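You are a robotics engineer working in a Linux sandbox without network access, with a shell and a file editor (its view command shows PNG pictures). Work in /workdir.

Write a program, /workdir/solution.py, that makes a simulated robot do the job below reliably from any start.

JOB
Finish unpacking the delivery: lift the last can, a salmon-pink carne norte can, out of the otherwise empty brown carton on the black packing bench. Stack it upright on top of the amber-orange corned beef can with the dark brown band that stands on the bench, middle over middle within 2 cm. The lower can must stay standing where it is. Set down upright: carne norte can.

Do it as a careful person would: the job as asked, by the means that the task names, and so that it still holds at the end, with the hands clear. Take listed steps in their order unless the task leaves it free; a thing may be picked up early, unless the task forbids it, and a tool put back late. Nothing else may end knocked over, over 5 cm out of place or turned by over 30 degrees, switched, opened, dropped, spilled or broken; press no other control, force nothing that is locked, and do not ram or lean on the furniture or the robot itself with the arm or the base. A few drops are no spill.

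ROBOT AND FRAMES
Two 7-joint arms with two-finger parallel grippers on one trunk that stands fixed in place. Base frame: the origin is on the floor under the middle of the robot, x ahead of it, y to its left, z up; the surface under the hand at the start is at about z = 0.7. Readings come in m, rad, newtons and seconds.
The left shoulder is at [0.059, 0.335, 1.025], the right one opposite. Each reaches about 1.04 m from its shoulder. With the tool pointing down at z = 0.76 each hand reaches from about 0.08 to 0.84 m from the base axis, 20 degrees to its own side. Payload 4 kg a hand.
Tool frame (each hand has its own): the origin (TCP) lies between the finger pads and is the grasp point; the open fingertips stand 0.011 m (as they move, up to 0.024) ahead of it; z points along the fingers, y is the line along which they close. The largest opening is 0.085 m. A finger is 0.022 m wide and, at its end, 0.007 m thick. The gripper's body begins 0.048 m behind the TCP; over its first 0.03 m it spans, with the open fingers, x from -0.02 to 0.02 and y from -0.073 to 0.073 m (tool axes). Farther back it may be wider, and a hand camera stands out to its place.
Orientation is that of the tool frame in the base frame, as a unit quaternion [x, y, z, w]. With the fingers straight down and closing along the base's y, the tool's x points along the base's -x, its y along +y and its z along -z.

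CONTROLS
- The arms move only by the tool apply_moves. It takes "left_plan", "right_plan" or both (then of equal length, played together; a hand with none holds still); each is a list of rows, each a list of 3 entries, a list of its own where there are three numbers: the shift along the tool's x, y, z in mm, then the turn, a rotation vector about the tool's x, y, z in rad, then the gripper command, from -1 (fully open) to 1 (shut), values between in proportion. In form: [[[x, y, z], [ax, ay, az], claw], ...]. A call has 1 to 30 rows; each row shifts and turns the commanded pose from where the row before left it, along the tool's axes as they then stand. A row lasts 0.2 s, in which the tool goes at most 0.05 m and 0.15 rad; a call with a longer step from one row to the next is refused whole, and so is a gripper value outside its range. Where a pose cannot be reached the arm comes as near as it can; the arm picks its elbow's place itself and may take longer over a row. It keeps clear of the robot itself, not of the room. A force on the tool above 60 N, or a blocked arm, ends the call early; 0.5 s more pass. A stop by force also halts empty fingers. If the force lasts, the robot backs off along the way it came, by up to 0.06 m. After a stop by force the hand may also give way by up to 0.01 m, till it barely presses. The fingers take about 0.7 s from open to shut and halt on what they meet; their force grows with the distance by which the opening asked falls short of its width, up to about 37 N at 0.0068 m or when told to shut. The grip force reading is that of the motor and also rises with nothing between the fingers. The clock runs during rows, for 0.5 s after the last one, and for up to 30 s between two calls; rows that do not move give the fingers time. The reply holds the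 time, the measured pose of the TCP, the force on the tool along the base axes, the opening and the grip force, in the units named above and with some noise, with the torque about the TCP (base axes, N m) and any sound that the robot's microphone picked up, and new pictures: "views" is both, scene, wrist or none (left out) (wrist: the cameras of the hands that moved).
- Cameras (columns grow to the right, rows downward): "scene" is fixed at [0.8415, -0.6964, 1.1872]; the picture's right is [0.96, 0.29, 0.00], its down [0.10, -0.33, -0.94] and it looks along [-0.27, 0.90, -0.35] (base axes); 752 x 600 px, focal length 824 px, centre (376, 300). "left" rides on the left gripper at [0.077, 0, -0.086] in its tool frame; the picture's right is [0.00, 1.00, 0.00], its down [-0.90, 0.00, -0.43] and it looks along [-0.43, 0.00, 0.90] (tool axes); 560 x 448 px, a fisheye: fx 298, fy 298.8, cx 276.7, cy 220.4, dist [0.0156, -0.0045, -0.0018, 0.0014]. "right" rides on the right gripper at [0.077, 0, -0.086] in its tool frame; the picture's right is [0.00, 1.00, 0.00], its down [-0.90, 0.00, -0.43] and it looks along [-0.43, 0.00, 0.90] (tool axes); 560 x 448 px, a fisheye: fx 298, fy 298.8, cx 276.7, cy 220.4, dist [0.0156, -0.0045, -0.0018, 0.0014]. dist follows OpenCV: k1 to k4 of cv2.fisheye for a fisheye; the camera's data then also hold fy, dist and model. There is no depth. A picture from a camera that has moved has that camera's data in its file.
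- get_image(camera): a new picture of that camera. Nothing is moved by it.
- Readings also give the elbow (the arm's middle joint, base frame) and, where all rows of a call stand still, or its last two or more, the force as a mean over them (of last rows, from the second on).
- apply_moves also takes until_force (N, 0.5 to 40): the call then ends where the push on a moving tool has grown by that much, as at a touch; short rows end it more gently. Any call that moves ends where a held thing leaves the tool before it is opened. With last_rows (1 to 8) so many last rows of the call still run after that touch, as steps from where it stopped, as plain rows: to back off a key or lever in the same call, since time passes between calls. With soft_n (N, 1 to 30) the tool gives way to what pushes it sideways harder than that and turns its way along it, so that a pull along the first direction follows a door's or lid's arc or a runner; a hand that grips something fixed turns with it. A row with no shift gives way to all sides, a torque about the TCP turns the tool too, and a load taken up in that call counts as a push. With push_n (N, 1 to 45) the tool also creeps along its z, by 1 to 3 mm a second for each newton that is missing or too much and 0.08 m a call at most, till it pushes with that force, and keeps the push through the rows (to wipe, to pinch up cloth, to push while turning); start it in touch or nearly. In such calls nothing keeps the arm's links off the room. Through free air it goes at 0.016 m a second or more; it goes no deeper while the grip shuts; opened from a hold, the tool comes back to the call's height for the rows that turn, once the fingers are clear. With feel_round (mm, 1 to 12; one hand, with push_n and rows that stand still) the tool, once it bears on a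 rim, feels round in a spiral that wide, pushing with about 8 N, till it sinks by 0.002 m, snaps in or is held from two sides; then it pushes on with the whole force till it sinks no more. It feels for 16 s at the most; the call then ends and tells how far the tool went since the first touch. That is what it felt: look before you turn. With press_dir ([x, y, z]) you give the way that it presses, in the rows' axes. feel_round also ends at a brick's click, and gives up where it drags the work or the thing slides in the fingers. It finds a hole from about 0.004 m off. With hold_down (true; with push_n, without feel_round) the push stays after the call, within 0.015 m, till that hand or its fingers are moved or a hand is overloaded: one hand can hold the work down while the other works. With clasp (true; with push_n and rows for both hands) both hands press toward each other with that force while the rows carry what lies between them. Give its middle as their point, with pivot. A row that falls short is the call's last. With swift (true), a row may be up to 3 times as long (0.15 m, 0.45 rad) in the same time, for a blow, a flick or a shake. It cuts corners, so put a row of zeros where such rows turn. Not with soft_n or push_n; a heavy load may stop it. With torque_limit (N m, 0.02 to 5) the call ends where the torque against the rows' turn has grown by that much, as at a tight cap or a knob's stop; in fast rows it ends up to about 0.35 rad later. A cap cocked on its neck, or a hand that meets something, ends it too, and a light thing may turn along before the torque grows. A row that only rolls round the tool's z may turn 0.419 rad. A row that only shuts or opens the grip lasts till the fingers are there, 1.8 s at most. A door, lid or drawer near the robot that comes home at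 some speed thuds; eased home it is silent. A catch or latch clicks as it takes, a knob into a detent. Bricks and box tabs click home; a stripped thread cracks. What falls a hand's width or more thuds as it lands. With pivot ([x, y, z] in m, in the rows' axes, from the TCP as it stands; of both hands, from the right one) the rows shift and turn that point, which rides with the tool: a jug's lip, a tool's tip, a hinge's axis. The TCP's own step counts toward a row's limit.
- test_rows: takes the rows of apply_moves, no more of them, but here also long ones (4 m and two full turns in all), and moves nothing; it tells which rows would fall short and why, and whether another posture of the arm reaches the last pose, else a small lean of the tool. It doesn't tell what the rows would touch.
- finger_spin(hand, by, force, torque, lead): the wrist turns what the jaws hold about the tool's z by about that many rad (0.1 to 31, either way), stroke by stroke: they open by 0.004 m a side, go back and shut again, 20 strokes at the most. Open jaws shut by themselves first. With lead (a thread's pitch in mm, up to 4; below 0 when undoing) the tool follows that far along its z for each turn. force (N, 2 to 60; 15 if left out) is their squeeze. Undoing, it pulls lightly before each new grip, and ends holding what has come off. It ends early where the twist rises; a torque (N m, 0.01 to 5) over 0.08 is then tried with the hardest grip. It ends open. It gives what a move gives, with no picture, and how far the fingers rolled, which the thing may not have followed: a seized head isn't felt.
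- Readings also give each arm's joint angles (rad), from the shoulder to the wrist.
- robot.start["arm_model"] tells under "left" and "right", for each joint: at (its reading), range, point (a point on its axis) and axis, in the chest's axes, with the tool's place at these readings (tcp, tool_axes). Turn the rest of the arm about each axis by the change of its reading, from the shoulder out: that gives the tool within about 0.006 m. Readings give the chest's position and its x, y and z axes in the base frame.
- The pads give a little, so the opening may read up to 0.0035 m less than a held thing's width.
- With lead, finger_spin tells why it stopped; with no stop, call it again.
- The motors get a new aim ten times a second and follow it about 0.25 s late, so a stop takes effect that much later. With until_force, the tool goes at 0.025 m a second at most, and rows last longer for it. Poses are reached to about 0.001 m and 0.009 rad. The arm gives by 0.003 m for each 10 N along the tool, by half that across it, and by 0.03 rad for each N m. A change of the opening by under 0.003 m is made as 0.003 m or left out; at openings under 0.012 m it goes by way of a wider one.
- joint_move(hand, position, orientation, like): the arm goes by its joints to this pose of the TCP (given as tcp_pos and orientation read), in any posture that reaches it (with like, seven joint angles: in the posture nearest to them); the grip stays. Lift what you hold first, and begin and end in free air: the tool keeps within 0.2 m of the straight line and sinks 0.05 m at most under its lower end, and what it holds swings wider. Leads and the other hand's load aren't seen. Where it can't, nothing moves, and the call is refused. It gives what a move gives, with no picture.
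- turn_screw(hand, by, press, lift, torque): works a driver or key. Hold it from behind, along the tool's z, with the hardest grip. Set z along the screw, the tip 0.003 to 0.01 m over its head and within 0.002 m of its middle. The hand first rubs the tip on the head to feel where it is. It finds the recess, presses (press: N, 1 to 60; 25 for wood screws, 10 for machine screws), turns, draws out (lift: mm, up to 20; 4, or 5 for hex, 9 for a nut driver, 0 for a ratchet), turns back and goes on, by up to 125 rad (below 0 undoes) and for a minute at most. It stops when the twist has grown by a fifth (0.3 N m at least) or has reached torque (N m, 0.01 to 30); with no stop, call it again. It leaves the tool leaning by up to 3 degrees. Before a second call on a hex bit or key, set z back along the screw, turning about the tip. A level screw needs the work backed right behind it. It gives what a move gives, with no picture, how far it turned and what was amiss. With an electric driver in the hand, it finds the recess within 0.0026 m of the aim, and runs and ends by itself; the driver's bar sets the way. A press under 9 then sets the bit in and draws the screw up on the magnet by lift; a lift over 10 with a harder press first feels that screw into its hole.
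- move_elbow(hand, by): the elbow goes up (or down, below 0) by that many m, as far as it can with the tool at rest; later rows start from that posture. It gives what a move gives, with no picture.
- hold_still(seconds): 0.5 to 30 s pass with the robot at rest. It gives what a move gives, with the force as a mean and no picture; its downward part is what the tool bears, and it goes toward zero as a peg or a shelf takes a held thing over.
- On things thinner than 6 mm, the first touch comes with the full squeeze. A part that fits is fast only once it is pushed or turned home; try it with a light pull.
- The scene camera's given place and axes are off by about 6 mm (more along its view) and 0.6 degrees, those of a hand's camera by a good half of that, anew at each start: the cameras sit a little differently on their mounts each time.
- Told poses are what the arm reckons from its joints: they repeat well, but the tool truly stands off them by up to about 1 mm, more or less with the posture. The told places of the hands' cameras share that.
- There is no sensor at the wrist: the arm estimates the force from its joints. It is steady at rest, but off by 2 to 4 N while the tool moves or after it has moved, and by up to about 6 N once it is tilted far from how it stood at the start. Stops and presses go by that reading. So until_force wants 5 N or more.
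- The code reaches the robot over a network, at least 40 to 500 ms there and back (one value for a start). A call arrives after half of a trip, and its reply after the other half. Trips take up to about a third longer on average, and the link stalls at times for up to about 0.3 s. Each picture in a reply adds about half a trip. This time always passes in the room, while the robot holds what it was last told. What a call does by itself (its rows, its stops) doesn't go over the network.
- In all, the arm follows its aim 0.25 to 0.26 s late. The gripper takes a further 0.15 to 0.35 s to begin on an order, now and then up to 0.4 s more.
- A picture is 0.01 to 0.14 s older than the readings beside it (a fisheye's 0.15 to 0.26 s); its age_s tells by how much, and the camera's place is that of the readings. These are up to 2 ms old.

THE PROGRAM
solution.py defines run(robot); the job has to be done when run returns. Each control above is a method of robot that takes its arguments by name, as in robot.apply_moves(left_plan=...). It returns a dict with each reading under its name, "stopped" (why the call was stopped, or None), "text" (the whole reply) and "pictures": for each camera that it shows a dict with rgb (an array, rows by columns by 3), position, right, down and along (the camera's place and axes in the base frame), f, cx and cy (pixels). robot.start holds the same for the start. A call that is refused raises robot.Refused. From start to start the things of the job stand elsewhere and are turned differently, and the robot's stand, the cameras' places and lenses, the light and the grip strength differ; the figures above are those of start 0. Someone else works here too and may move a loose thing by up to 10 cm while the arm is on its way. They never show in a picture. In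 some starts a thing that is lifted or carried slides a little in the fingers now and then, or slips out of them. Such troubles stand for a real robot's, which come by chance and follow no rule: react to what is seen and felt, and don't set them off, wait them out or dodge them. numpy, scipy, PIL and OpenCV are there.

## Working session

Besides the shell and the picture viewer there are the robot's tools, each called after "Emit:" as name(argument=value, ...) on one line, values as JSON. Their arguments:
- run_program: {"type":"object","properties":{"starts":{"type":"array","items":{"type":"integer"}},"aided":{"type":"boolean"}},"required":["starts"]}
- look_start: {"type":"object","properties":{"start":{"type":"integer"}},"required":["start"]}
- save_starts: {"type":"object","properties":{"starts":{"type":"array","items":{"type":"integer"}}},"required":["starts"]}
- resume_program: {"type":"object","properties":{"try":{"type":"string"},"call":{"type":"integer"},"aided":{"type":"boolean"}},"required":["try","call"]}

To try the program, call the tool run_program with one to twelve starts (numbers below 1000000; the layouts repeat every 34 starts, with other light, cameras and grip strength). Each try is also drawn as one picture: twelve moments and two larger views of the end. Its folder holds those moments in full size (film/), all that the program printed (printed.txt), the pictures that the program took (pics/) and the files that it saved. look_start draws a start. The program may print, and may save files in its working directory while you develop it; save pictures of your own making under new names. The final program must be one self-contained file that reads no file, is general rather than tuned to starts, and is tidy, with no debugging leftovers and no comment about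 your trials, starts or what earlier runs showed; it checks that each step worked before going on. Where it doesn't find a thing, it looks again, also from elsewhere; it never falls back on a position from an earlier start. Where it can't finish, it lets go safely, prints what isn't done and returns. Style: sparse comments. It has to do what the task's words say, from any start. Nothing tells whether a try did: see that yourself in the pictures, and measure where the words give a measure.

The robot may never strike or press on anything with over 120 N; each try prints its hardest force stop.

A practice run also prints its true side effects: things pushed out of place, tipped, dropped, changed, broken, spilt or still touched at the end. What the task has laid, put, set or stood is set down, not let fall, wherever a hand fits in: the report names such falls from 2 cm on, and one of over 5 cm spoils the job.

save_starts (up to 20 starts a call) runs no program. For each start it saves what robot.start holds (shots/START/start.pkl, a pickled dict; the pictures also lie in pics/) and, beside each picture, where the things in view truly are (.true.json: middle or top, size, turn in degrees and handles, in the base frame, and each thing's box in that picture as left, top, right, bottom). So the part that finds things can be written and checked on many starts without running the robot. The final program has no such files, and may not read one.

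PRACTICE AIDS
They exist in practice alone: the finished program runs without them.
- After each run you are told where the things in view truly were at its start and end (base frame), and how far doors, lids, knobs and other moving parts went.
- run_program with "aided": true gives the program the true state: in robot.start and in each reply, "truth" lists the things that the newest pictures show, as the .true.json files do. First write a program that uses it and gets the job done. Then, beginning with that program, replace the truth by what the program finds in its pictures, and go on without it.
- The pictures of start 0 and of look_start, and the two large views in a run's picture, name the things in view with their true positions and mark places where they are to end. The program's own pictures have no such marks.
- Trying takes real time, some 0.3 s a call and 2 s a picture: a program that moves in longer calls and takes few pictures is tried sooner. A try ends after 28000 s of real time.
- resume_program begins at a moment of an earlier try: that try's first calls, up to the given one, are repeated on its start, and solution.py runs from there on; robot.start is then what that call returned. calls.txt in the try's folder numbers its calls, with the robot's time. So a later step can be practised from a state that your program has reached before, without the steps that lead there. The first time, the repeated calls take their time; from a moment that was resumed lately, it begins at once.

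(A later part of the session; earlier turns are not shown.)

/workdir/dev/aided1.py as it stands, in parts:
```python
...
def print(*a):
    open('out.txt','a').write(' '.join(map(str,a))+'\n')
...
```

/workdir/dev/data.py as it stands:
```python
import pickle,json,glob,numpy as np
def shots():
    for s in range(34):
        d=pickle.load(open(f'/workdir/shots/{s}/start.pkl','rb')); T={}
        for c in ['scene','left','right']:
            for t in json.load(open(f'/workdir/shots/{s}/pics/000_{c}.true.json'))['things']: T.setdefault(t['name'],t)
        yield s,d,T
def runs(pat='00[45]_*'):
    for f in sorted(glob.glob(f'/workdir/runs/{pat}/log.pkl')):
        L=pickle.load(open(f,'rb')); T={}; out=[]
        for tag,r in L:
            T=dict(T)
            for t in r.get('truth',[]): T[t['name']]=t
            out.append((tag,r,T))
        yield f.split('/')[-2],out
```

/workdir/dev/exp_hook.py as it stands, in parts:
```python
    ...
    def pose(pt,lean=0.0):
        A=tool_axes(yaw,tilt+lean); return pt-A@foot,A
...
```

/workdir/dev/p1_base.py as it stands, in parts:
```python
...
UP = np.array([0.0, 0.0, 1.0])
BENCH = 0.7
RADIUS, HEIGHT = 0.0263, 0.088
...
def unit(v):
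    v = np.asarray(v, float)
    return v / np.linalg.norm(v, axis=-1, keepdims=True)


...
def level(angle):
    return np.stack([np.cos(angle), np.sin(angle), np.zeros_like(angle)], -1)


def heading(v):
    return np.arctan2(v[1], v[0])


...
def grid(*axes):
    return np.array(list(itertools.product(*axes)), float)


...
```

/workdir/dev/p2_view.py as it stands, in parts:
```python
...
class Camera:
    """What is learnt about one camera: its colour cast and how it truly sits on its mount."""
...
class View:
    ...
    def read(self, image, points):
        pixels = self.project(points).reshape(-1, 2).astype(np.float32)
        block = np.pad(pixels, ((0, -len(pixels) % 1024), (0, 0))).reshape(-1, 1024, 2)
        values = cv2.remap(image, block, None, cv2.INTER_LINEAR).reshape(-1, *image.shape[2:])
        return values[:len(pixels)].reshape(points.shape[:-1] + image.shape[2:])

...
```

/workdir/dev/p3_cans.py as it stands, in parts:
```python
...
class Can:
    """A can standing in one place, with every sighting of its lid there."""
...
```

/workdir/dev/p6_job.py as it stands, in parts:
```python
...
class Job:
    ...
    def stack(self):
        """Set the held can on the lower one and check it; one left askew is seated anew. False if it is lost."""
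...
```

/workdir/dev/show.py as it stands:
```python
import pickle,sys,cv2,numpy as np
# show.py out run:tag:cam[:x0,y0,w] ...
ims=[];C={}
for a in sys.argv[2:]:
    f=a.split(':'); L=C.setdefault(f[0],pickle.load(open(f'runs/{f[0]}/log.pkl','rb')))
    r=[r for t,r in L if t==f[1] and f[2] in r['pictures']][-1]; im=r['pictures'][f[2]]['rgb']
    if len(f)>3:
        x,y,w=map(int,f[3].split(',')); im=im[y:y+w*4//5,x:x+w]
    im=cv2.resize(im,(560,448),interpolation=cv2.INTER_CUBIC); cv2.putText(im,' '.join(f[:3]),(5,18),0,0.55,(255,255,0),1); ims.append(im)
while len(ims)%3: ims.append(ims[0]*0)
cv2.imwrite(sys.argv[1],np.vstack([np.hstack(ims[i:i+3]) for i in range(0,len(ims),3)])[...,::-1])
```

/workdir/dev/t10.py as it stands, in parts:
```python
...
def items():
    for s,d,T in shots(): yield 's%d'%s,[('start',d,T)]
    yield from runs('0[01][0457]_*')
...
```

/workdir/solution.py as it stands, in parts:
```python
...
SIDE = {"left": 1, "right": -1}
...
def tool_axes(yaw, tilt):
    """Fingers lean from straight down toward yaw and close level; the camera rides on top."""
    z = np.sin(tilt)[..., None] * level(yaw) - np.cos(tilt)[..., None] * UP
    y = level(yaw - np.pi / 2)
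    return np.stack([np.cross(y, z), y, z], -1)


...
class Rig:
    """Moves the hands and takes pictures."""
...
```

```bash
cd /workdir; cat > dev/joints.py <<'E'
import sys,pickle,numpy as np
from scipy.spatial.transform import Rotation as Rot
np.set_printoptions(suppress=True,precision=2,linewidth=200)
L=pickle.load(open(f'runs/{sys.argv[1]}/log.pkl','rb'))
for i,(tag,r) in enumerate(L[:int(sys.argv[3])]):
    for h in (['left','right'] if sys.argv[2]=='both' else [sys.argv[2]]):
      if h+'_tcp_pos' in r and (tag.startswith('move') or tag=='start'):
        R=Rot.from_quat(r[h+'_orientation']).as_matrix()
        print(tag,h,np.array(r[h+'_tcp_pos']),'yaw %.0f tilt %.0f'%(np.degrees(np.arctan2(R[1,1],R[0,1]))+90,np.degrees(np.arccos(-R[2,2]))),np.array(r[h+'_joint angles']),np.array(r[h+'_elbow']))
E
python dev/joints.py 011_start20 both 12;python dev/joints.py 011_start15 both 14; python dev/joints.py 011_start17 both 14; python - <<'E'
import pickle,numpy as np
np.set_printoptions(suppress=True,precision=3,linewidth=200)
d=pickle.load(open('/workdir/shots/0/start.pkl','rb'))
for h in ['left','right']:
    for k,v in d['arm_model'][h].items(): print(h,k,np.array(v).tolist())
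for s in range(34):
    d=pickle.load(open(f'/workdir/shots/{s}/start.pkl','rb')); print(s,np.array(d['left_joint angles']).round(2),np.array(d['right_joint angles']).round(2),d['left_orientation'][:2],d['right_orientation'][:2])
E
cat dev/kin.py
```

```text
start left [0.44 0.13 1.05] yaw 180 tilt 0 [ 0.04  0.38 -0.65  1.46  0.23  1.38  2.44] [0.21 0.33 1.42]
start right [ 0.55 -0.34  0.99] yaw 180 tilt 0 [ 0.52  0.58  0.94  1.45 -0.47  1.35 -2.7 ] [ 0.27 -0.22  1.37]
move1 left [0.5  0.19 1.07] yaw 225 tilt 0 [ 0.02  0.4  -0.45  1.34  0.17  1.45  1.9 ] [0.22 0.33 1.41]
move1 right [ 0.55 -0.3   1.04] yaw 136 tilt 0 [ 0.72  1.11  2.    1.35 -1.17  2.05 -3.07] [ 0.36 -0.09  1.2 ]
move4 left [0.5  0.19 1.07] yaw 233 tilt 2 [ 0.01  0.39 -0.43  1.34  0.13  1.42  1.8 ] [0.22 0.34 1.42]
move4 right [ 0.55 -0.3   1.04] yaw 137 tilt 0 [ 0.72  1.11  2.    1.36 -1.17  2.04 -3.06] [ 0.35 -0.09  1.21]
move8 left [0.5  0.21 1.07] yaw 241 tilt 5 [-0.05  0.36 -0.4   1.37  0.07  1.39  1.75] [0.2  0.34 1.42]
move8 right [ 0.55 -0.3   1.03] yaw 136 tilt 1 [ 0.72  1.11  2.    1.36 -1.17  2.04 -3.07] [ 0.36 -0.09  1.21]
move10 left [0.5  0.21 1.07] yaw 241 tilt 5 [-0.05  0.36 -0.4   1.37  0.07  1.39  1.75] [0.2  0.34 1.42]
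move10 right [ 0.55 -0.3   1.03] yaw 136 tilt 1 [ 0.72  1.11  2.    1.36 -1.17  2.04 -3.07] [ 0.36 -0.09  1.21]
move11 left [0.5  0.21 1.07] yaw 241 tilt 5 [-0.05  0.36 -0.4   1.37  0.08  1.39  1.75] [0.2  0.34 1.42]
move11 right [ 0.58 -0.32  0.94] yaw 136 tilt 1 [ 0.67  1.18  1.79  1.44 -1.21  1.82 -3.05] [ 0.38 -0.1   1.18]
start left [0.48 0.26 1.07] yaw 180 tilt 0 [ 2.43 -0.77  1.44  1.49  0.77  1.72  2.24] [0.29 0.51 1.33]
start right [ 0.5  -0.22  1.02] yaw 180 tilt 0 [-0.31  0.53 -0.92  1.47  0.42  1.35  2.51] [ 0.25 -0.4   1.39]
move1 left [0.55 0.25 1.08] yaw -90 tilt 0 [ 2.68 -0.66  1.95  1.2   0.61  1.65  0.98] [0.29 0.43 1.36]
move1 right [ 0.55 -0.25  1.08] yaw 90 tilt 0 [-0.13  0.5  -0.51  1.16  0.23  1.54  1.24] [ 0.26 -0.36  1.4 ]
move4 left [0.64 0.2  1.1 ] yaw 0 tilt 28 [ 2.88 -0.42  2.36  1.39  0.56  1.03 -0.6 ] [0.23 0.36 1.41]
move4 right [ 0.64 -0.2   1.1 ] yaw -0 tilt 28 [ 0.2   0.35 -0.14  1.37  0.25  0.96 -0.42] [ 0.2  -0.31  1.42]
move8 left [0.78 0.07 1.06] yaw -22 tilt 30 [ 3.06 -1.07  1.63  0.82  1.36  1.37 -0.4 ] [0.43 0.35 1.23]
move8 right [ 0.53 -0.36  1.12] yaw 27 tilt 28 [-0.44  0.11 -0.2   1.63 -0.34  1.04  0.84] [ 0.1  -0.35  1.44]
move10 left [0.78 0.07 1.06] yaw -22 tilt 30 [ 3.06 -1.07  1.63  0.82  1.36  1.37 -0.4 ] [0.43 0.35 1.23]
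move10 right [ 0.53 -0.36  1.12] yaw 27 tilt 28 [-0.44  0.11 -0.2   1.63 -0.34  1.04  0.83] [ 0.1  -0.35  1.44]
move12 left [0.79 0.07 1.04] yaw -22 tilt 31 [ 3.06 -1.09  1.68  0.83  1.34  1.32 -0.4 ] [0.43 0.35 1.23]
move12 right [ 0.53 -0.36  1.12] yaw 27 tilt 28 [-0.44  0.11 -0.2   1.63 -0.34  1.04  0.83] [ 0.1  -0.35  1.44]
move13 left [0.79 0.07 1.02] yaw -22 tilt 31 [ 3.04 -1.11  1.69  0.9   1.35  1.28 -0.44] [0.43 0.36 1.22]
move13 right [ 0.53 -0.36  1.12] yaw 27 tilt 28 [-0.44  0.11 -0.2   1.63 -0.34  1.04  0.83] [ 0.1  -0.35  1.44]
start left [0.44 0.14 1.07] yaw 180 tilt 0 [-0.05  0.35 -0.73  1.45  0.23  1.44  2.47] [0.2  0.34 1.42]
start right [ 0.51 -0.18  1.04] yaw 180 tilt 0 [-0.15  0.53 -0.8   1.34  0.37  1.43  2.51] [ 0.27 -0.37  1.39]
move1 left [0.55 0.25 1.08] yaw -90 tilt 0 [-0.03  0.47 -0.33  1.16  0.14  1.53  1.3 ] [0.25 0.34 1.4 ]
move1 right [ 0.55 -0.25  1.08] yaw 90 tilt 0 [-0.07  0.48 -0.41  1.16  0.19  1.54  1.27] [ 0.25 -0.35  1.4 ]
move4 left [0.64 0.2  1.1 ] yaw -0 tilt 28 [ 0.3   0.34  0.01  1.38  0.15  0.94 -0.34] [0.2  0.29 1.42]
move4 right [ 0.64 -0.2   1.1 ] yaw -0 tilt 28 [ 0.25  0.35 -0.06  1.38  0.2   0.95 -0.38] [ 0.2  -0.3   1.42]
move8 left [0.85 0.02 0.98] yaw -30 tilt 31 [ 0.32  1.15 -0.16  0.28  0.07  1.18  0.16] [0.43 0.21 1.2 ]
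move8 right [ 0.5  -0.4   1.12] yaw 34 tilt 28 [-0.49  0.11 -0.04  1.62 -0.45  1.19  1.16] [ 0.1  -0.36  1.44]
move10 left [0.88 0.01 0.83] yaw -25 tilt 31 [ 0.34  1.38 -0.12  0.24  0.07  0.99  0.08] [0.45 0.2  1.11]
move10 right [ 0.5  -0.4   1.12] yaw 34 tilt 28 [-0.49  0.11 -0.04  1.62 -0.45  1.19  1.16] [ 0.1  -0.36  1.44]
move12 left [0.88 0.01 0.77] yaw -25 tilt 31 [ 0.34  1.42 -0.12  0.34  0.08  0.84  0.07] [0.45 0.2  1.09]
move12 right [ 0.5  -0.4   1.12] yaw 34 tilt 28 [-0.49  0.11 -0.04  1.62 -0.45  1.19  1.16] [ 0.1  -0.36  1.44]
left at [-0.19321, 0.52063, -0.75695, 1.48178, 0.36355, 1.28247, 2.53998]
left range [[-3.05433, 3.05433], [-2.19911, 2.19911], [-3.05433, 3.05433], [0.03491, 2.53073], [-3.05433, 3.05433], [-2.04204, 2.04204], [-3.05433, 3.05433]]
left point [[0.06, 0.33, -0.1284], [0.059, 0.3353, 0.0], [0.1605, 0.3616, 0.1825], [0.2603, 0.3764, 0.3672], [0.4224, 0.2581, 0.3104], [0.5061, 0.2005, 0.2804], [0.5061, 0.2002, 0.1129]]
left axis [[0.0, 0.0, -1.0], [-0.1919, 0.9814, 0.0], [0.4882, 0.0955, 0.8675], [0.4451, 0.8277, -0.3416], [0.7911, -0.5423, -0.283], [0.5652, 0.8249, -0.0006], [0.0009, -0.0013, -1.0]]
left slides [False, False, False, False, False, False, False]
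left tcp [0.5063, 0.2, -0.0291]
left tool_axes [[-1.0, -0.001, -0.0009], [-0.001, 1.0, -0.0013], [0.0009, -0.0013, -1.0]]
right at [-0.51766, 0.63286, -1.22819, 1.55561, 0.60423, 1.3816, 2.37644]
right range [[-3.05433, 3.05433], [-2.19911, 2.19911], [-3.05433, 3.05433], [0.03491, 2.53073], [-3.05433, 3.05433], [-2.04204, 2.04204], [-3.05433, 3.05433]]
right point [[0.06, -0.33, -0.1284], [0.0573, -0.3347, 0.0], [0.1623, -0.4018, 0.1696], [0.2673, -0.4591, 0.3428], [0.412, -0.3131, 0.3075], [0.487, -0.241, 0.2878], [0.4872, -0.2408, 0.1204]]
right axis [[0.0, 0.0, 1.0], [0.4949, 0.869, 0.0], [-0.5139, 0.2927, -0.8064], [-0.4937, 0.6678, 0.557], [-0.7093, -0.6798, 0.1864], [-0.6921, 0.7218, -0.0013], [-0.0022, -0.0003, 1.0]]
right slides [False, False, False, False, False, False, False]
right tcp [0.4875, -0.2408, -0.0217]
right tool_axes [[-1.0, 0.0007, -0.0022], [0.0007, 1.0, 0.0003], [0.0022, 0.0003, -1.0]]
0 [-0.19  0.52 -0.76  1.48  0.36  1.28  2.54] [-0.52  0.63 -1.23  1.56  0.6   1.38  2.38] [0.0, 1.0] [0.0, 1.0]
1 [-0.58  0.5  -1.09  1.34  0.44  1.56  2.68] [-0.13  0.31 -0.77  1.43  0.22  1.48  2.5 ] [0.0, 1.0] [0.001, 1.0]
2 [-0.22  0.42 -0.7   1.41  0.27  1.41  2.66] [-0.18  0.56 -0.82  1.45  0.41  1.31  2.48] [0.001, 1.0] [0.001, 1.0]
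3 [-0.36  0.58 -1.01  1.52  0.51  1.32  2.44] [-0.32  0.46 -0.87  1.38  0.35  1.46  2.6 ] [0.0, 1.0] [0.0, 1.0]
4 [-0.34  0.48 -0.86  1.54  0.37  1.29  2.58] [-0.35  0.65 -0.97  1.41  0.53  1.36  2.51] [0.0, 1.0] [0.0, 1.0]
5 [-0.21  0.47 -0.69  1.53  0.3   1.25  2.62] [-0.25  0.53 -0.89  1.41  0.41  1.4   2.5 ] [0.0, 1.0] [0.0, 1.0]
6 [ 0.07  0.25 -0.46  1.46  0.11  1.46  2.61] [-0.4   0.48 -0.96  1.47  0.4   1.39  2.57] [-0.001, 1.0] [-0.002, 1.0]
7 [-0.21  0.48 -0.8   1.34  0.34  1.46  2.57] [-0.55  0.56 -1.19  1.53  0.53  1.4   2.46] [0.0, 1.0] [0.0, 1.0]
8 [ 0.04  0.56 -0.62  1.27  0.32  1.41  2.5 ] [-0.37  0.54 -1.07  1.37  0.47  1.5   2.48] [-0.001, 1.0] [0.001, 1.0]
9 [ 0.06  0.27 -0.5   1.46  0.13  1.45  2.59] [-0.11  0.55 -0.74  1.38  0.37  1.35  2.5 ] [0.0, 1.0] [0.001, 1.0]
10 [-0.23  0.52 -0.82  1.45  0.38  1.33  2.52] [-0.51  0.46 -0.97  1.63  0.39  1.26  2.62] [0.0, 1.0] [-0.001, 1.0]
11 [-0.16  0.48 -0.73  1.35  0.31  1.44  2.58] [-0.21  0.53 -0.87  1.34  0.4   1.44  2.5 ] [0.001, 1.0] [0.0, 1.0]
12 [ 0.02  0.59 -0.65  1.35  0.35  1.32  2.47] [-0.41  0.32 -1.04  1.55  0.27  1.43  2.5 ] [0.0, 1.0] [0.0, 1.0]
13 [ 0.12  0.4  -0.59  1.46  0.22  1.35  2.42] [-0.29  0.33 -0.94  1.55  0.27  1.4   2.47] [0.0, 1.0] [-0.001, 1.0]
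14 [-0.13  0.52 -0.74  1.37  0.35  1.38  2.53] [-0.61  0.7  -1.35  1.46  0.68  1.52  2.42] [-0.001, 1.0] [0.0, 1.0]
15 [ 2.43 -0.77  1.44  1.49  0.77  1.72  2.24] [-0.31  0.52 -0.92  1.47  0.42  1.35  2.51] [0.001, 1.0] [0.001, 1.0]
16 [-0.01  0.33 -0.65  1.48  0.2   1.4   2.49] [-0.84  0.65 -1.54  1.61  0.65  1.52  2.41] [0.0, 1.0] [0.001, 1.0]
17 [-0.05  0.35 -0.73  1.44  0.23  1.44  2.47] [-0.15  0.53 -0.8   1.34  0.37  1.43  2.51] [0.002, 1.0] [0.0, 1.0]
18 [-0.5   0.7  -1.28  1.56  0.68  1.4   2.29] [-0.1   0.55 -0.79  1.29  0.38  1.45  2.49] [-0.002, 1.0] [-0.001, 1.0]
19 [-0.24  0.6  -0.92  1.47  0.48  1.32  2.42] [-0.61  0.59 -1.33  1.48  0.57  1.51  2.43] [0.0, 1.0] [0.001, 1.0]
20 [ 0.04  0.38 -0.65  1.46  0.23  1.38  2.44] [ 0.52  0.58  0.94  1.44 -0.47  1.35 -2.7 ] [0.0, 1.0] [0.0, 1.0]
21 [-0.26  0.45 -0.8   1.37  0.32  1.45  2.61] [-0.43  0.55 -1.09  1.45  0.48  1.43  2.48] [0.0, 1.0] [-0.001, 1.0]
22 [ 0.    0.35 -0.67  1.43  0.22  1.44  2.47] [-0.42  0.48 -0.98  1.48  0.4   1.4   2.57] [0.001, 1.0] [0.0, 1.0]
23 [-0.17  0.57 -0.85  1.39  0.43  1.38  2.46] [-0.53  0.51 -1.18  1.39  0.47  1.54  2.53] [0.0, 1.0] [0.001, 1.0]
24 [-0.32  0.38 -0.76  1.41  0.26  1.46  2.72] [-0.34  0.6  -1.06  1.44  0.52  1.4   2.41] [0.001, 1.0] [0.0, 1.0]
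25 [-0.11  0.53 -0.72  1.38  0.35  1.36  2.52] [-0.79  0.66 -1.52  1.6   0.66  1.51  2.38] [0.001, 1.0] [0.002, 1.0]
26 [-0.01  0.27 -0.57  1.49  0.14  1.43  2.58] [-0.46  0.55 -1.09  1.5   0.49  1.39  2.48] [0.0, 1.0] [0.0, 1.0]
27 [-0.87  0.81 -1.48  1.55  0.81  1.51  2.52] [ 0.03  0.55 -0.63  1.27  0.32  1.42  2.51] [0.0, 1.0] [0.0, 1.0]
28 [-0.03  0.35 -0.37  1.4   0.13  1.42  2.8 ] [-0.24  0.57 -0.89  1.46  0.44  1.32  2.46] [0.0, 1.0] [0.0, 1.0]
29 [-0.1   0.24 -0.61  1.56  0.14  1.39  2.63] [-0.14  0.32 -0.78  1.47  0.22  1.45  2.5 ] [0.001, 1.0] [0.0, 1.0]
30 [-0.14  0.46 -0.7   1.34  0.3   1.44  2.6 ] [-0.26  0.56 -0.98  1.34  0.46  1.47  2.46] [0.0, 1.0] [-0.001, 1.0]
31 [-0.27  0.44 -0.75  1.5   0.31  1.32  2.63] [ 0.01  0.59 -0.66  1.35  0.36  1.32  2.46] [0.001, 1.0] [0.0, 1.0]
32 [-0.16  0.47 -0.7   1.4   0.3   1.38  2.61] [-0.42  0.7  -1.06  1.41  0.61  1.38  2.49] [0.0, 1.0] [0.0, 1.0]
33 [-0.03  0.27 -0.59  1.49  0.15  1.42  2.57] [-0.68  0.5  -1.29  1.44  0.47  1.55  2.56] [-0.002, 1.0] [0.0, 1.0]
import numpy as np
from scipy.spatial.transform import Rotation as Rot
class Arm:
    def __init__(s,start,hand):
        m=start['arm_model'][hand]
        s.q0=np.array(m['at']); s.lim=np.array(m['range'])
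        C=np.array(start['chest axes']).T; o=np.array(start['chest position'])
        s.pt=np.array(m['point'])@C.T+o; s.ax=np.array(m['axis'])@C.T
        s.ax/=np.linalg.norm(s.ax,axis=1)[:,None]
        s.tcp=C@np.array(m['tcp'])+o; s.R=C@np.array(m['tool_axes']).T
    def fk(s,q):
        R=np.eye(3); t=np.zeros(3); P=[];A=[]
        for p,a,d in zip(s.pt,s.ax,q-s.q0):
            P.append(R@p+t);A.append(R@a)
            K=np.array([[0,-a[2],a[1]],[a[2],0,-a[0]],[-a[1],a[0],0]])
            Q=np.eye(3)+np.sin(d)*K+(1-np.cos(d))*K@K
            t=t+R@(p-Q@p); R=R@Q
        return R@s.tcp+t,R@s.R,np.array(P),np.array(A)
    def ik(s,p,R,q,it=100):
        q=np.array(q,float)
        for i in range(it):
            pp,RR,P,A=s.fk(q)
            e=np.r_[p-pp,0.3*Rot.from_matrix(R@RR.T).as_rotvec()]
            if np.linalg.norm(e)<1e-4: break
            J=np.vstack([np.cross(A,pp-P).T,0.3*A.T])
            dq=J.T@np.linalg.solve(J@J.T+1e-4*np.eye(6),e)
            q=np.clip(q+dq*min(1,0.3/np.abs(dq).max()),s.lim[:,0],s.lim[:,1])
        return q,np.linalg.norm(e)
def tool(yaw,tilt,flip=True):
    z=np.array([np.sin(tilt)*np.cos(yaw),np.sin(tilt)*np.sin(yaw),-np.cos(tilt)])
    y=np.array([-np.sin(yaw),np.cos(yaw),0])*(-1 if flip else 1)
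    return np.c_[np.cross(y,z),y,z]
```

```bash
cd /workdir; python - <<'E'
import pickle
for s in (1,18):
    L=pickle.load(open(f'runs/011_start{s}/log.pkl','rb')); print([(t,list(r.get('pictures',{}))) for t,r in L if r.get('pictures')])
E
python dev/show.py dev/m0.png 011_start1:approach12:left 011_start1:approach27:left 011_start1:survey20:left 011_start1:survey21:right 011_start18:survey19:left 011_start18:survey20:right
```

```text
[('start', ['scene', 'right', 'left']), ('top2', ['left']), ('top3', ['right']), ('survey5', ['left']), ('survey6', ['right']), ('survey7', ['scene']), ('approach9', ['left']), ('approach11', ['left']), ('approach13', ['left']), ('take14', ['left']), ('survey20', ['left']), ('survey21', ['right']), ('survey22', ['scene']), ('approach24', ['left']), ('approach26', ['left']), ('approach28', ['left']), ('take29', ['left']), ('survey35', ['left']), ('survey36', ['right']), ('survey37', ['scene']), ('survey39', ['left']), ('survey40', ['right']), ('survey41', ['scene']), ('survey43', ['left']), ('survey44', ['right']), ('survey45', ['scene']), ('survey47', ['left']), ('survey48', ['right']), ('survey49', ['scene'])]
[('start', ['scene', 'right', 'left']), ('top2', ['left']), ('top3', ['right']), ('survey5', ['left']), ('survey6', ['right']), ('survey7', ['scene']), ('approach9', ['left']), ('approach11', ['left']), ('approach13', ['left']), ('take14', ['left']), ('survey20', ['left']), ('survey21', ['right']), ('survey22', ['scene']), ('survey24', ['left']), ('survey25', ['right']), ('survey26', ['scene']), ('survey28', ['left']), ('survey29', ['right']), ('survey30', ['scene']), ('survey32', ['left']), ('survey33', ['right']), ('survey34', ['scene'])]Traceback (most recent call last):
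  File "/workdir/dev/show.py", line 6, in <module>
    r=[r for t,r in L if t==f[1] and f[2] in r['pictures']][-1]; im=r['pictures'][f[2]]['rgb']
      ~~~~~~~~~~~~~~~~~~~~~~~~~~~~~~~~~~~~~~~~~~~~~~~~~~~~~^^^^
IndexError: list index out of range
```

```bash
cd /workdir; python dev/show.py dev/m0.png 011_start1:approach13:left:130,0,300 011_start1:approach28:left:130,0,300 011_start1:survey20:left 011_start1:survey35:left 011_start18:survey20:left 011_start18:survey24:left
```

```text
(no output)
```

View /workdir/dev/m0.png

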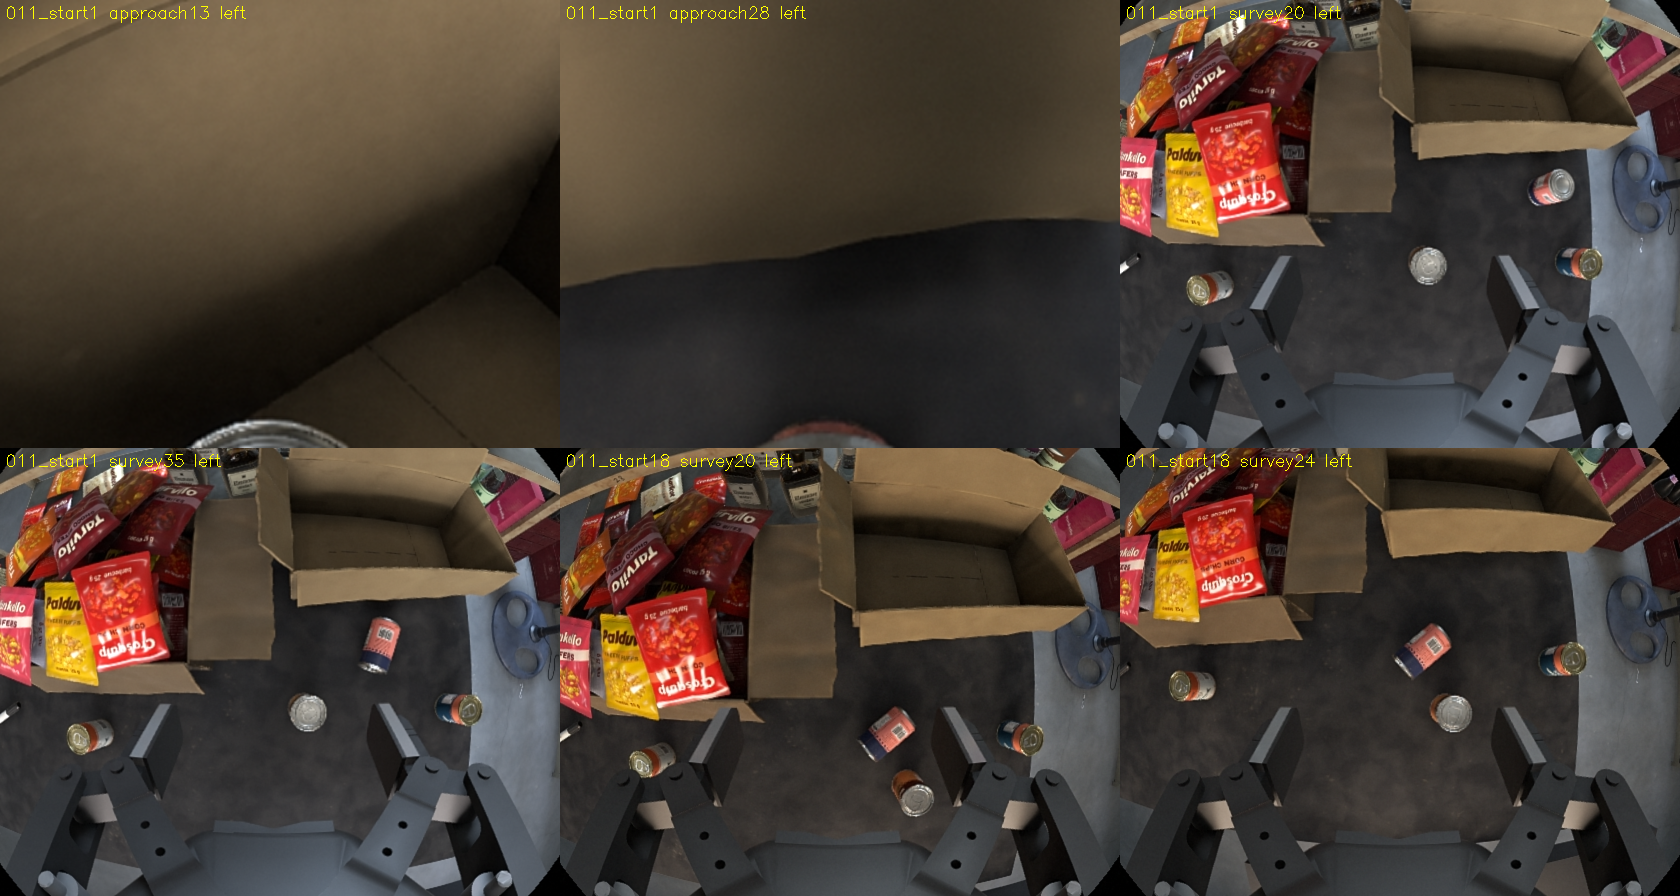

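```bash
cd /workdir; cp solution.py dev/sol_before_exp.py; cat dev/p[1-5]_*.py > solution.py; cat >> solution.py <<'E'

def run(robot):
    np.set_printoptions(suppress=True,precision=2,linewidth=200)
    rig=Rig(robot)
    for h,s in SIDE.items():
        for place,axes,like in [(np.array([0.55,0.25*s,1.08]),tool_axes(-s*np.pi/2,0.0),[0,0.48,-0.37,1.16,0.17,1.53,1.28]),(np.array([0.64,0.2*s,1.1]),tool_axes(0.0,0.49),[0.25,0.35,0,1.38,0.2,0.95,-0.38])]:
            try:
                r=robot.joint_move(hand=h,position=place.tolist(),orientation=Rotation.from_matrix(axes).as_quat().tolist(),like=like)
                print(h,r['clock'],r['stopped'],np.array(r[h+'_joint angles']),r[h+'_tcp_pos'],r['text'][:100])
            except robot.Refused as e: print(h,'refused',e)
E
```

```text
(no output)
```

Emit:
run_program(starts=[15,20], aided=true)

```text
start 15: the program ran to its end; ended at 23 s after 4 calls; force stops 0; side effects: none; picture: runs/012_start15/film.png
truly, at the start (base frame, m): carne norte can middle [0.883, 0.008, 0.748], turned -90.0 degrees; corned beef can middle [0.641, 0.03, 0.744], turned 85.0 degrees; tomato sardine can middle [0.56, -0.13, 0.744], turned -90.0 degrees; corn chip bag middle [0.698, 0.395, 0.887], turned 101.0 degrees; corn chip bag middle [0.696, 0.405, 0.846], turned 90.0 degrees; cheese puff bag middle [0.681, 0.488, 0.877], turned -97.0 degrees; snack carton right flap middle [0.762, 0.256, 0.843], turned to 184.0 degrees (shut 0.0, open 130.0); can carton front flap middle [0.744, 0.0, 0.833], turned to 252.0 degrees (shut 0.0, open 130.0); cracker bag middle [0.713, 0.42, 0.813], turned -76.0 degrees; snack carton front flap middle [0.616, 0.493, 0.792], turned to 250.0 degrees (shut 0.0, open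 130.0); can carton left flap middle [0.838, 0.198, 0.904], turned to 118.0 degrees (shut 0.0, open 130.0); can carton right flap middle [0.867, -0.183, 0.838], turned to 232.0 degrees (shut 0.0, open 130.0); choco bite bag middle [0.714, 0.353, 0.751], turned -82.0 degrees; choco bite bag middle [0.843, 0.355, 0.876], turned -107.0 degrees; wafer bag middle [0.684, 0.594, 0.896], turned -101.0 degrees; cheese puff bag middle [0.815, 0.396, 0.846], turned 85.0 degrees
truly, at the end (base frame, m): carne norte can middle [0.883, 0.008, 0.748], turned -90.0 degrees; corned beef can middle [0.641, 0.03, 0.744], turned 85.0 degrees; can carton left flap middle [0.838, 0.198, 0.904], turned to 118.0 degrees (shut 0.0, open 130.0); snack carton right flap middle [0.762, 0.256, 0.843], turned to 184.0 degrees (shut 0.0, open 130.0); corn chip bag middle [0.698, 0.395, 0.887], turned 101.0 degrees; corn chip bag middle [0.696, 0.405, 0.846], turned 90.0 degrees; choco bite bag middle [0.843, 0.355, 0.876], turned -107.0 degrees; can carton right flap middle [0.867, -0.183, 0.838], turned to 232.0 degrees (shut 0.0, open 130.0); can carton front flap middle [0.744, 0.0, 0.833], turned to 252.0 degrees (shut 0.0, open 130.0); cheese puff bag middle [0.815, 0.396, 0.846], turned 85.0 degrees; cheese puff bag middle [0.681, 0.488, 0.877], turned -97.0 degrees; cracker bag middle [0.713, 0.42, 0.813], turned -76.0 degrees; tomato sardine can middle [0.56, -0.13, 0.744], turned -90.0 degrees; choco bite bag middle [0.824, 0.467, 0.912], turned 128.0 degrees; large tuna can middle [1.018, 0.187, 1.037], turned -24.0 degrees; mackerel can middle [1.018, 0.243, 1.03], turned -42.0 degrees
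truly, parts that move: snack carton right flap turns from 0 (shut) to 130 (open) degrees: 184 at the start, 184 to 184 on the way, 184 at the end; can carton front flap turns from 0 (shut) to 130 (open) degrees: 252 at the start, 252 to 252 on the way, 252 at the end; snack carton front flap turns from 0 (shut) to 130 (open) degrees: 250 at the start, 250 to 250 on the way, 250 at the end; can carton left flap turns from 0 (shut) to 130 (open) degrees: 118 at the start, 118 to 118 on the way, 118 at the end; can carton right flap turns from 0 (shut) to 130 (open) degrees: 232 at the start, 232 to 232 on the way, 232 at the end; can carton back flap turns from 0 (shut) to 130 (open) degrees: 106 at the start, 106 to 106 on the way, 106 at the end
left 7.0 None [-0.03  0.47 -0.34  1.16  0.15  1.54  1.29] [0.5497, 0.2498, 1.0799] clock: 7.0
left_tcp_pos: [0.5497, 0.2498, 1.0799]
left_orientation: [0.708, -0.707, -0.001, 0.0]
lef
left 12.6 None [ 0.29  0.35  0.01  1.37  0.15  0.96 -0.34] [0.6401, 0.2002, 1.0998] clock: 12.6
left_tcp_pos: [0.6401, 0.2002, 1.0998]
left_orientation: [0.971, -0.003, 0.241, 0.001]
l
right 16.9 None [-0.06  0.48 -0.39  1.15  0.17  1.54  1.28] [0.55, -0.2503, 1.0804] clock: 16.9
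left_tcp_pos: [0.6401, 0.2001, 1.0997]
left_orientation: [0.971, -0.003, 0.241, 0.001]
l
right 22.4 None [ 0.26  0.35 -0.04  1.38  0.18  0.95 -0.36] [0.64, -0.1997, 1.0998] clock: 22.4
left_tcp_pos: [0.6401, 0.2001, 1.0997]
left_orientation: [0.971, -0.003, 0.241, 0.001]
l

start 20: the program ran to its end; ended at 28 s after 4 calls; force stops 0; side effects: none; picture: runs/012_start20/film.png
truly, at the start (base frame, m): carne norte can middle [0.883, -0.042, 0.748], turned -90.0 degrees; corned beef can middle [0.651, -0.184, 0.744], turned -125.0 degrees; tomato sardine can middle [0.56, -0.18, 0.744], turned -90.0 degrees; can carton right flap middle [0.867, -0.233, 0.838], turned to 232.0 degrees (shut 0.0, open 130.0); corn chip bag middle [0.698, 0.345, 0.887], turned 101.0 degrees; can carton front flap middle [0.744, -0.05, 0.833], turned to 252.0 degrees (shut 0.0, open 130.0); snack carton right flap middle [0.762, 0.206, 0.843], turned to 184.0 degrees (shut 0.0, open 130.0); corn chip bag middle [0.696, 0.355, 0.846], turned 90.0 degrees; can carton left flap middle [0.838, 0.148, 0.904], turned to 118.0 degrees (shut 0.0, open 130.0); cheese puff bag middle [0.681, 0.438, 0.877], turned -97.0 degrees; cracker bag middle [0.713, 0.37, 0.813], turned -76.0 degrees; choco bite bag middle [0.714, 0.303, 0.751], turned -82.0 degrees; snack carton front flap middle [0.616, 0.443, 0.792], turned to 250.0 degrees (shut 0.0, open 130.0)
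truly, at the end (base frame, m): carne norte can middle [0.883, -0.042, 0.748], turned -90.0 degrees; corned beef can middle [0.651, -0.184, 0.744], turned -125.0 degrees; corn chip bag middle [0.698, 0.345, 0.887], turned 101.0 degrees; can carton left flap middle [0.838, 0.148, 0.904], turned to 118.0 degrees (shut 0.0, open 130.0); snack carton right flap middle [0.762, 0.206, 0.843], turned to 184.0 degrees (shut 0.0, open 130.0); corn chip bag middle [0.696, 0.355, 0.846], turned 90.0 degrees; choco bite bag middle [0.843, 0.305, 0.876], turned -107.0 degrees; can carton front flap middle [0.744, -0.05, 0.833], turned to 252.0 degrees (shut 0.0, open 130.0); cheese puff bag middle [0.681, 0.438, 0.877], turned -97.0 degrees; cheese puff bag middle [0.815, 0.346, 0.846], turned 85.0 degrees; choco bite bag middle [0.824, 0.417, 0.912], turned 128.0 degrees; cracker bag middle [0.713, 0.37, 0.813], turned -76.0 degrees; can carton right flap middle [0.867, -0.233, 0.838], turned to 232.0 degrees (shut 0.0, open 130.0); tomato sardine can middle [0.56, -0.18, 0.744], turned -90.0 degrees; choco bite bag middle [0.714, 0.303, 0.751], turned -82.0 degrees; cassava chip bag middle [0.89, 0.371, 0.878], turned -45.0 degrees
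truly, parts that move: can carton right flap turns from 0 (shut) to 130 (open) degrees: 232 at the start, 232 to 232 on the way, 232 at the end; can carton front flap turns from 0 (shut) to 130 (open) degrees: 252 at the start, 252 to 252 on the way, 252 at the end; snack carton right flap turns from 0 (shut) to 130 (open) degrees: 184 at the start, 184 to 184 on the way, 184 at the end; can carton left flap turns from 0 (shut) to 130 (open) degrees: 118 at the start, 118 to 118 on the way, 118 at the end; snack carton front flap turns from 0 (shut) to 130 (open) degrees: 250 at the start, 250 to 250 on the way, 250 at the end
left 4.2 None [-0.04  0.47 -0.34  1.16  0.15  1.53  1.29] [0.5499, 0.2501, 1.08] clock: 4.2
left_tcp_pos: [0.5499, 0.2501, 1.08]
left_orientation: [0.708, -0.706, 0.001, 0.001]
left
left 9.8 None [ 0.29  0.34  0.01  1.38  0.16  0.95 -0.35] [0.6396, 0.2002, 1.0997] clock: 9.8
left_tcp_pos: [0.6396, 0.2002, 1.0997]
left_orientation: [0.97, 0.0, 0.244, 0.001]
left_f
right 22.1 None [-0.03  0.47 -0.33  1.16  0.15  1.53  1.3 ] [0.55, -0.2501, 1.0799] clock: 22.1
left_tcp_pos: [0.6396, 0.2002, 1.0996]
left_orientation: [0.97, 0.0, 0.244, 0.001]
left_
right 27.8 None [ 0.27  0.35 -0.02  1.38  0.18  0.96 -0.36] [0.6397, -0.2001, 1.1] clock: 27.8
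left_tcp_pos: [0.6396, 0.2002, 1.0995]
left_orientation: [0.97, 0.0, 0.244, 0.001]
left_
```

```bash
cd /workdir; cat > dev/t13.py <<'E'
import pickle,numpy as np
np.set_printoptions(suppress=True,precision=2,linewidth=220)
O=pickle.load(open('dev/labels.pkl','rb'))
for kind in ['carne','beef','sard']:
    A=np.array([np.log(o[5]+12) for o in O if o[3]==kind and o[7]>0.5 and o[6].mean()>0.95 and (kind!='carne' or o[4]=='carne')])
    rg=A[...,0]-A[...,1]; br=A[...,2]-A[...,0]; gb=A[...,1]-A[...,2]
    print(kind,len(A))
    for n,f in (('rg',rg),('br',br),('gb',gb)): print(n,np.median(f,(0,2))[::2])
    if kind=='carne':
        print('body rg',np.percentile(np.median(rg[:,18:38],(1,2)),[0,10,50,90,100]),'gb',np.percentile(np.median(gb[:,18:38],(1,2)),[0,10,50,90,100]),'band br',np.percentile(np.median(br[:,3:11],(1,2)),[0,10,50,90,100]))
E
python dev/t13.py; python - <<'E'
import pickle
L=pickle.load(open('/workdir/runs/011_start18/log.pkl','rb'))
print([t for t in L[20][1]['truth'] if 'carne' in t['name']])
E
```

```text
carne 69
rg [0.02 0.07 0.07 0.07 0.14 0.32 0.4  0.44 0.49 0.51 0.49 0.49 0.49 0.49 0.5  0.5  0.47 0.45 0.4  0.29 0.19 0.15]
br [-0.08 -0.11 -0.07 -0.07 -0.15 -0.34 -0.46 -0.54 -0.62 -0.66 -0.65 -0.66 -0.67 -0.68 -0.71 -0.71 -0.67 -0.64 -0.58 -0.48 -0.39 -0.34]
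gb [0.06 0.05 0.01 0.01 0.01 0.02 0.06 0.1  0.14 0.16 0.16 0.17 0.18 0.21 0.24 0.25 0.23 0.21 0.18 0.16 0.15 0.18]
body rg [0.17 0.24 0.48 0.53 0.55] gb [0.12 0.16 0.18 0.26 0.3 ] band br [-0.22 -0.19 -0.1  -0.06 -0.01]
beef 194
rg [0.1  0.51 0.57 0.58 0.59 0.57 0.39 0.34 0.34 0.34 0.33 0.34 0.34 0.35 0.35 0.35 0.35 0.35 0.33 0.3  0.22 0.1 ]
br [-0.18 -0.77 -0.83 -0.86 -0.92 -1.01 -0.85 -0.8  -0.85 -0.86 -0.83 -0.83 -0.83 -0.85 -0.85 -0.84 -0.86 -0.86 -0.81 -0.68 -0.45 -0.19]
gb [0.08 0.25 0.27 0.28 0.35 0.46 0.46 0.46 0.5  0.52 0.5  0.49 0.46 0.43 0.4  0.43 0.48 0.51 0.48 0.38 0.23 0.1 ]
sard 73
rg [ 0.25  0.48  0.5   0.5   0.49  0.47  0.34  0.05 -0.26 -0.26 -0.28 -0.33 -0.36 -0.15 -0.14 -0.13 -0.12 -0.23 -0.24 -0.35 -0.08 -0.01]
br [-0.52 -0.69 -0.71 -0.72 -0.69 -0.65 -0.35  0.04  0.43  0.43  0.46  0.53  0.56  0.22  0.2   0.18  0.17  0.36  0.38  0.54  0.08 -0.01]
gb [ 0.28  0.22  0.22  0.21  0.2   0.18  0.   -0.12 -0.18 -0.17 -0.17 -0.19 -0.19 -0.07 -0.07 -0.06 -0.06 -0.13 -0.14 -0.17 -0.01  0.03]
[{'name': 'carne norte can', 'centre': [0.577, 0.117, 0.727], 'size': [0.053, 0.053, 0.088], 'yaw': -140.0, 'tilt': 90, 'foot_top_z': [0.69, 0.764]}]
```

```bash
cd /workdir; cat >> dev/p3_cans.py <<'E'


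def label_tints(view):
    """How much each pixel looks like the carne norte can's salmon body, and like its navy band."""
    red, green, blue = np.moveaxis(view.log, -1, 0)
    salmon = np.exp(-((red - green - 0.48) / 0.2) ** 2 - ((green - blue - 0.18) / 0.15) ** 2)
    navy = np.clip((blue - np.maximum(red, green)) / 0.25, 0, 1)
    return np.dstack([salmon, navy]) * view.free[..., None]


def label_fit(tinted, middles, axes):
    """How well the carne norte can fits the views at each of these poses; an axis points from foot to lid."""
    def patch(lengths, angles, radius=RADIUS):
        length, angle = grid(lengths, angles).T
        return np.column_stack([length, radius * np.sin(angle), radius * np.cos(angle)])

    front, flanks = np.linspace(-1.2, 1.2, 5), [-np.pi / 2, np.pi / 2]
    beside = np.vstack([patch(np.linspace(-0.037, 0.037, 8), flanks, RADIUS + 0.004), patch([-0.047], front)])
    parts = [(patch(np.linspace(-0.037, 0.012, 6), front), [1, -0.5]),
             (patch(np.linspace(0.021, 0.037, 3), front), [-0.7, 0.5]), (beside, [-1, -0.5])]
    score = 0
    for view, tints in tinted:
        across = unit(np.cross(axes, view.place - middles))
        frames = np.stack([axes, across, np.cross(across, axes)], 1)
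        score += sum(view.read(tints, middles[:, None] + spots @ frames).mean(1) @ weight for spots, weight in parts)
    return score / len(tinted)


def carne_pose(views, standing):
    """The carne norte can's likeliest pose, on either end or on its side, as (score, middle, axis)."""
    tinted = [(view, label_tints(view)) for view in views]

    def best(middles, axes):
        scores = label_fit(tinted, middles, axes)
        return scores.max(), middles[scores.argmax()], axes[scores.argmax()]

    def lying(middle, yaw, step, swing):
        steps = np.arange(-5, 6) * step
        tried = grid(steps, steps, [0], yaw + swing)
        return best(middle + tried[:, :3], level(tried[:, 3]))

    poses = [best(np.array([can.top - HEIGHT / 2 * UP] * 2), np.array([UP, -UP])) for can in standing]
    plane = grid(np.arange(0.3, 1, 0.005), np.arange(-0.4, 0.4, 0.005), [BENCH + RADIUS]).reshape(140, -1, 3)
    salmon = sum(view.read(tints, plane + 0.015 * UP)[..., 0] for view, tints in tinted)
    blobs = gaussian_filter(salmon, 3) - gaussian_filter(salmon, 8)
    peaks = np.where(blobs == maximum_filter(blobs, 9), blobs, 0)
    for spot in plane.reshape(-1, 3)[np.argsort(-peaks, axis=None)[:4]]:
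        _, middle, axis = lying(spot, 0, 0.004, np.radians(np.arange(0, 360, 15)))
        poses.append(lying(middle, heading(axis), 0.001, np.radians(np.arange(-14, 15, 2))))
    return max(poses, key=lambda pose: pose[0])
E
cat > dev/t14.py <<'E'
import sys,time; sys.path.insert(0,'dev')
from data import *
exec(''.join(open('dev/'+f).read() for f in ['p1_base.py','p2_view.py','p3_cans.py']))
np.set_printoptions(suppress=True,precision=1,linewidth=200)
for n,L in runs(sys.argv[1]):
    cams={k:Camera() for k in ['left','right','scene']}; last={}; views=[]; prev=None
    for tag,r,T in L:
        last={**last,**r}
        for c,p in r.get('pictures',{}).items():
            if tag=='start': View(c,p,last,cams[c])
            if not tag.startswith('survey'): continue
            if c!='scene': views.append(View(c,p,last,cams[c])); continue
            t=T['carne norte can']; key=(tuple(t['centre']))
            if key==prev: continue
            prev=key
            st=[Can(np.array(T[k]['centre'])+0.044*UP) for k in ['carne norte can','tomato sardine can','corned beef can'] if k in T and T[k]['tilt']%179<5]
            t0=time.time(); s,m,a=carne_pose(views[-2:],st); dt=time.time()-t0
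            s2,m2,a2=carne_pose(views[-2:],[]) 
            print(n,tag,'tilt',t['tilt'],'%.2f'%s,(m-t['centre'])*1000,a,'%.0f'%np.degrees(heading(a)),'yaw',t['yaw'],'| lying %.2f'%s2,m2[:2]*100,'%.1fs'%dt)
E
python dev/t14.py '01[01]_*'
```

```text
010_start10 survey7 tilt 0 0.27 [-29.   12.  -21.7] [-1.   0.2  0. ] 167 yaw -90.0 | lying 0.27 [ 85.4 -13. ] 0.2s
010_start11 survey7 tilt 0 0.30 [0. 0. 0.] [-0. -0. -1.] -180 yaw -90.0 | lying 0.28 [86.6 -4.8] 0.2s
010_start12 survey7 tilt 0 0.37 [0. 0. 0.] [0. 0. 1.] 0 yaw -90.0 | lying 0.29 [88.5 -3.8] 0.2s
010_start13 survey7 tilt 0 0.44 [0. 0. 0.] [0. 0. 1.] 0 yaw -90.0 | lying 0.27 [87.7 -3.6] 0.2s
010_start3 survey7 tilt 0 0.41 [0. 0. 0.] [0. 0. 1.] 0 yaw -90.0 | lying 0.29 [88.4 -4. ] 0.2s
010_start4 survey7 tilt 0 0.27 [  3.    5.  -21.7] [1.  0.1 0. ] 8 yaw -90.0 | lying 0.27 [88.6 -3.7] 0.2s
010_start8 survey7 tilt 0 0.47 [0. 0. 0.] [0. 0. 1.] 0 yaw -90.0 | lying 0.24 [87.6 -4.2] 0.2s
010_start9 survey7 tilt 0 0.41 [0. 0. 0.] [0. 0. 1.] 0 yaw -90.0 | lying 0.23 [87.7  0.7] 0.2s
011_start1 survey7 tilt 0 0.29 [-26.   11.  -21.7] [-1.   0.2  0. ] 171 yaw -90.0 | lying 0.29 [90.7  1.9] 0.2s
011_start1 survey22 tilt 180 0.19 [-135.   -45.   -17.7] [-0.2  1.   0. ] 103 yaw -170.0 | lying 0.19 [ 60.8 -11.9] 0.2s
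011_start1 survey37 tilt 90 0.83 [ 5.   7.  -0.7] [-0.9  0.4  0. ] 159 yaw -111.0 | lying 0.83 [72.9  2.5] 0.2s
011_start15 survey7 tilt 0 0.27 [  2.   -2.  -21.7] [ 1.  -0.1  0. ] -7 yaw -90.0 | lying 0.27 [88.5  0.6] 0.2s
011_start17 survey7 tilt 0 0.30 [0. 0. 0.] [0. 0. 1.] 0 yaw -90.0 | lying 0.25 [85.9  0.4] 0.2s
011_start18 survey7 tilt 0 0.40 [0. 0. 0.] [0. 0. 1.] 0 yaw -90.0 | lying 0.25 [85.8  1.2] 0.2s
011_start18 survey22 tilt 90 0.63 [-3.  -2.  -0.7] [-0.6  0.8  0. ] 129 yaw -140.0 | lying 0.63 [57.4 11.5] 0.2s
011_start19 survey7 tilt 0 0.27 [  6.    5.  -21.7] [0.7 0.7 0. ] 42 yaw -90.0 | lying 0.27 [88.9 -3.7] 0.2s
011_start20 survey7 tilt 0 0.15 [-323. -138.   -4.] [-0. -0. -1.] -180 yaw -90.0 | lying 0.11 [ 66.  -19.5] 0.2s
011_start21 survey7 tilt 0 0.31 [0. 0. 0.] [0. 0. 1.] 0 yaw -90.0 | lying 0.28 [87.6 -4.4] 0.2s
011_start22 survey7 tilt 0 0.44 [0. 0. 0.] [0. 0. 1.] 0 yaw -90.0 | lying 0.30 [87.9  0.8] 0.2s
```

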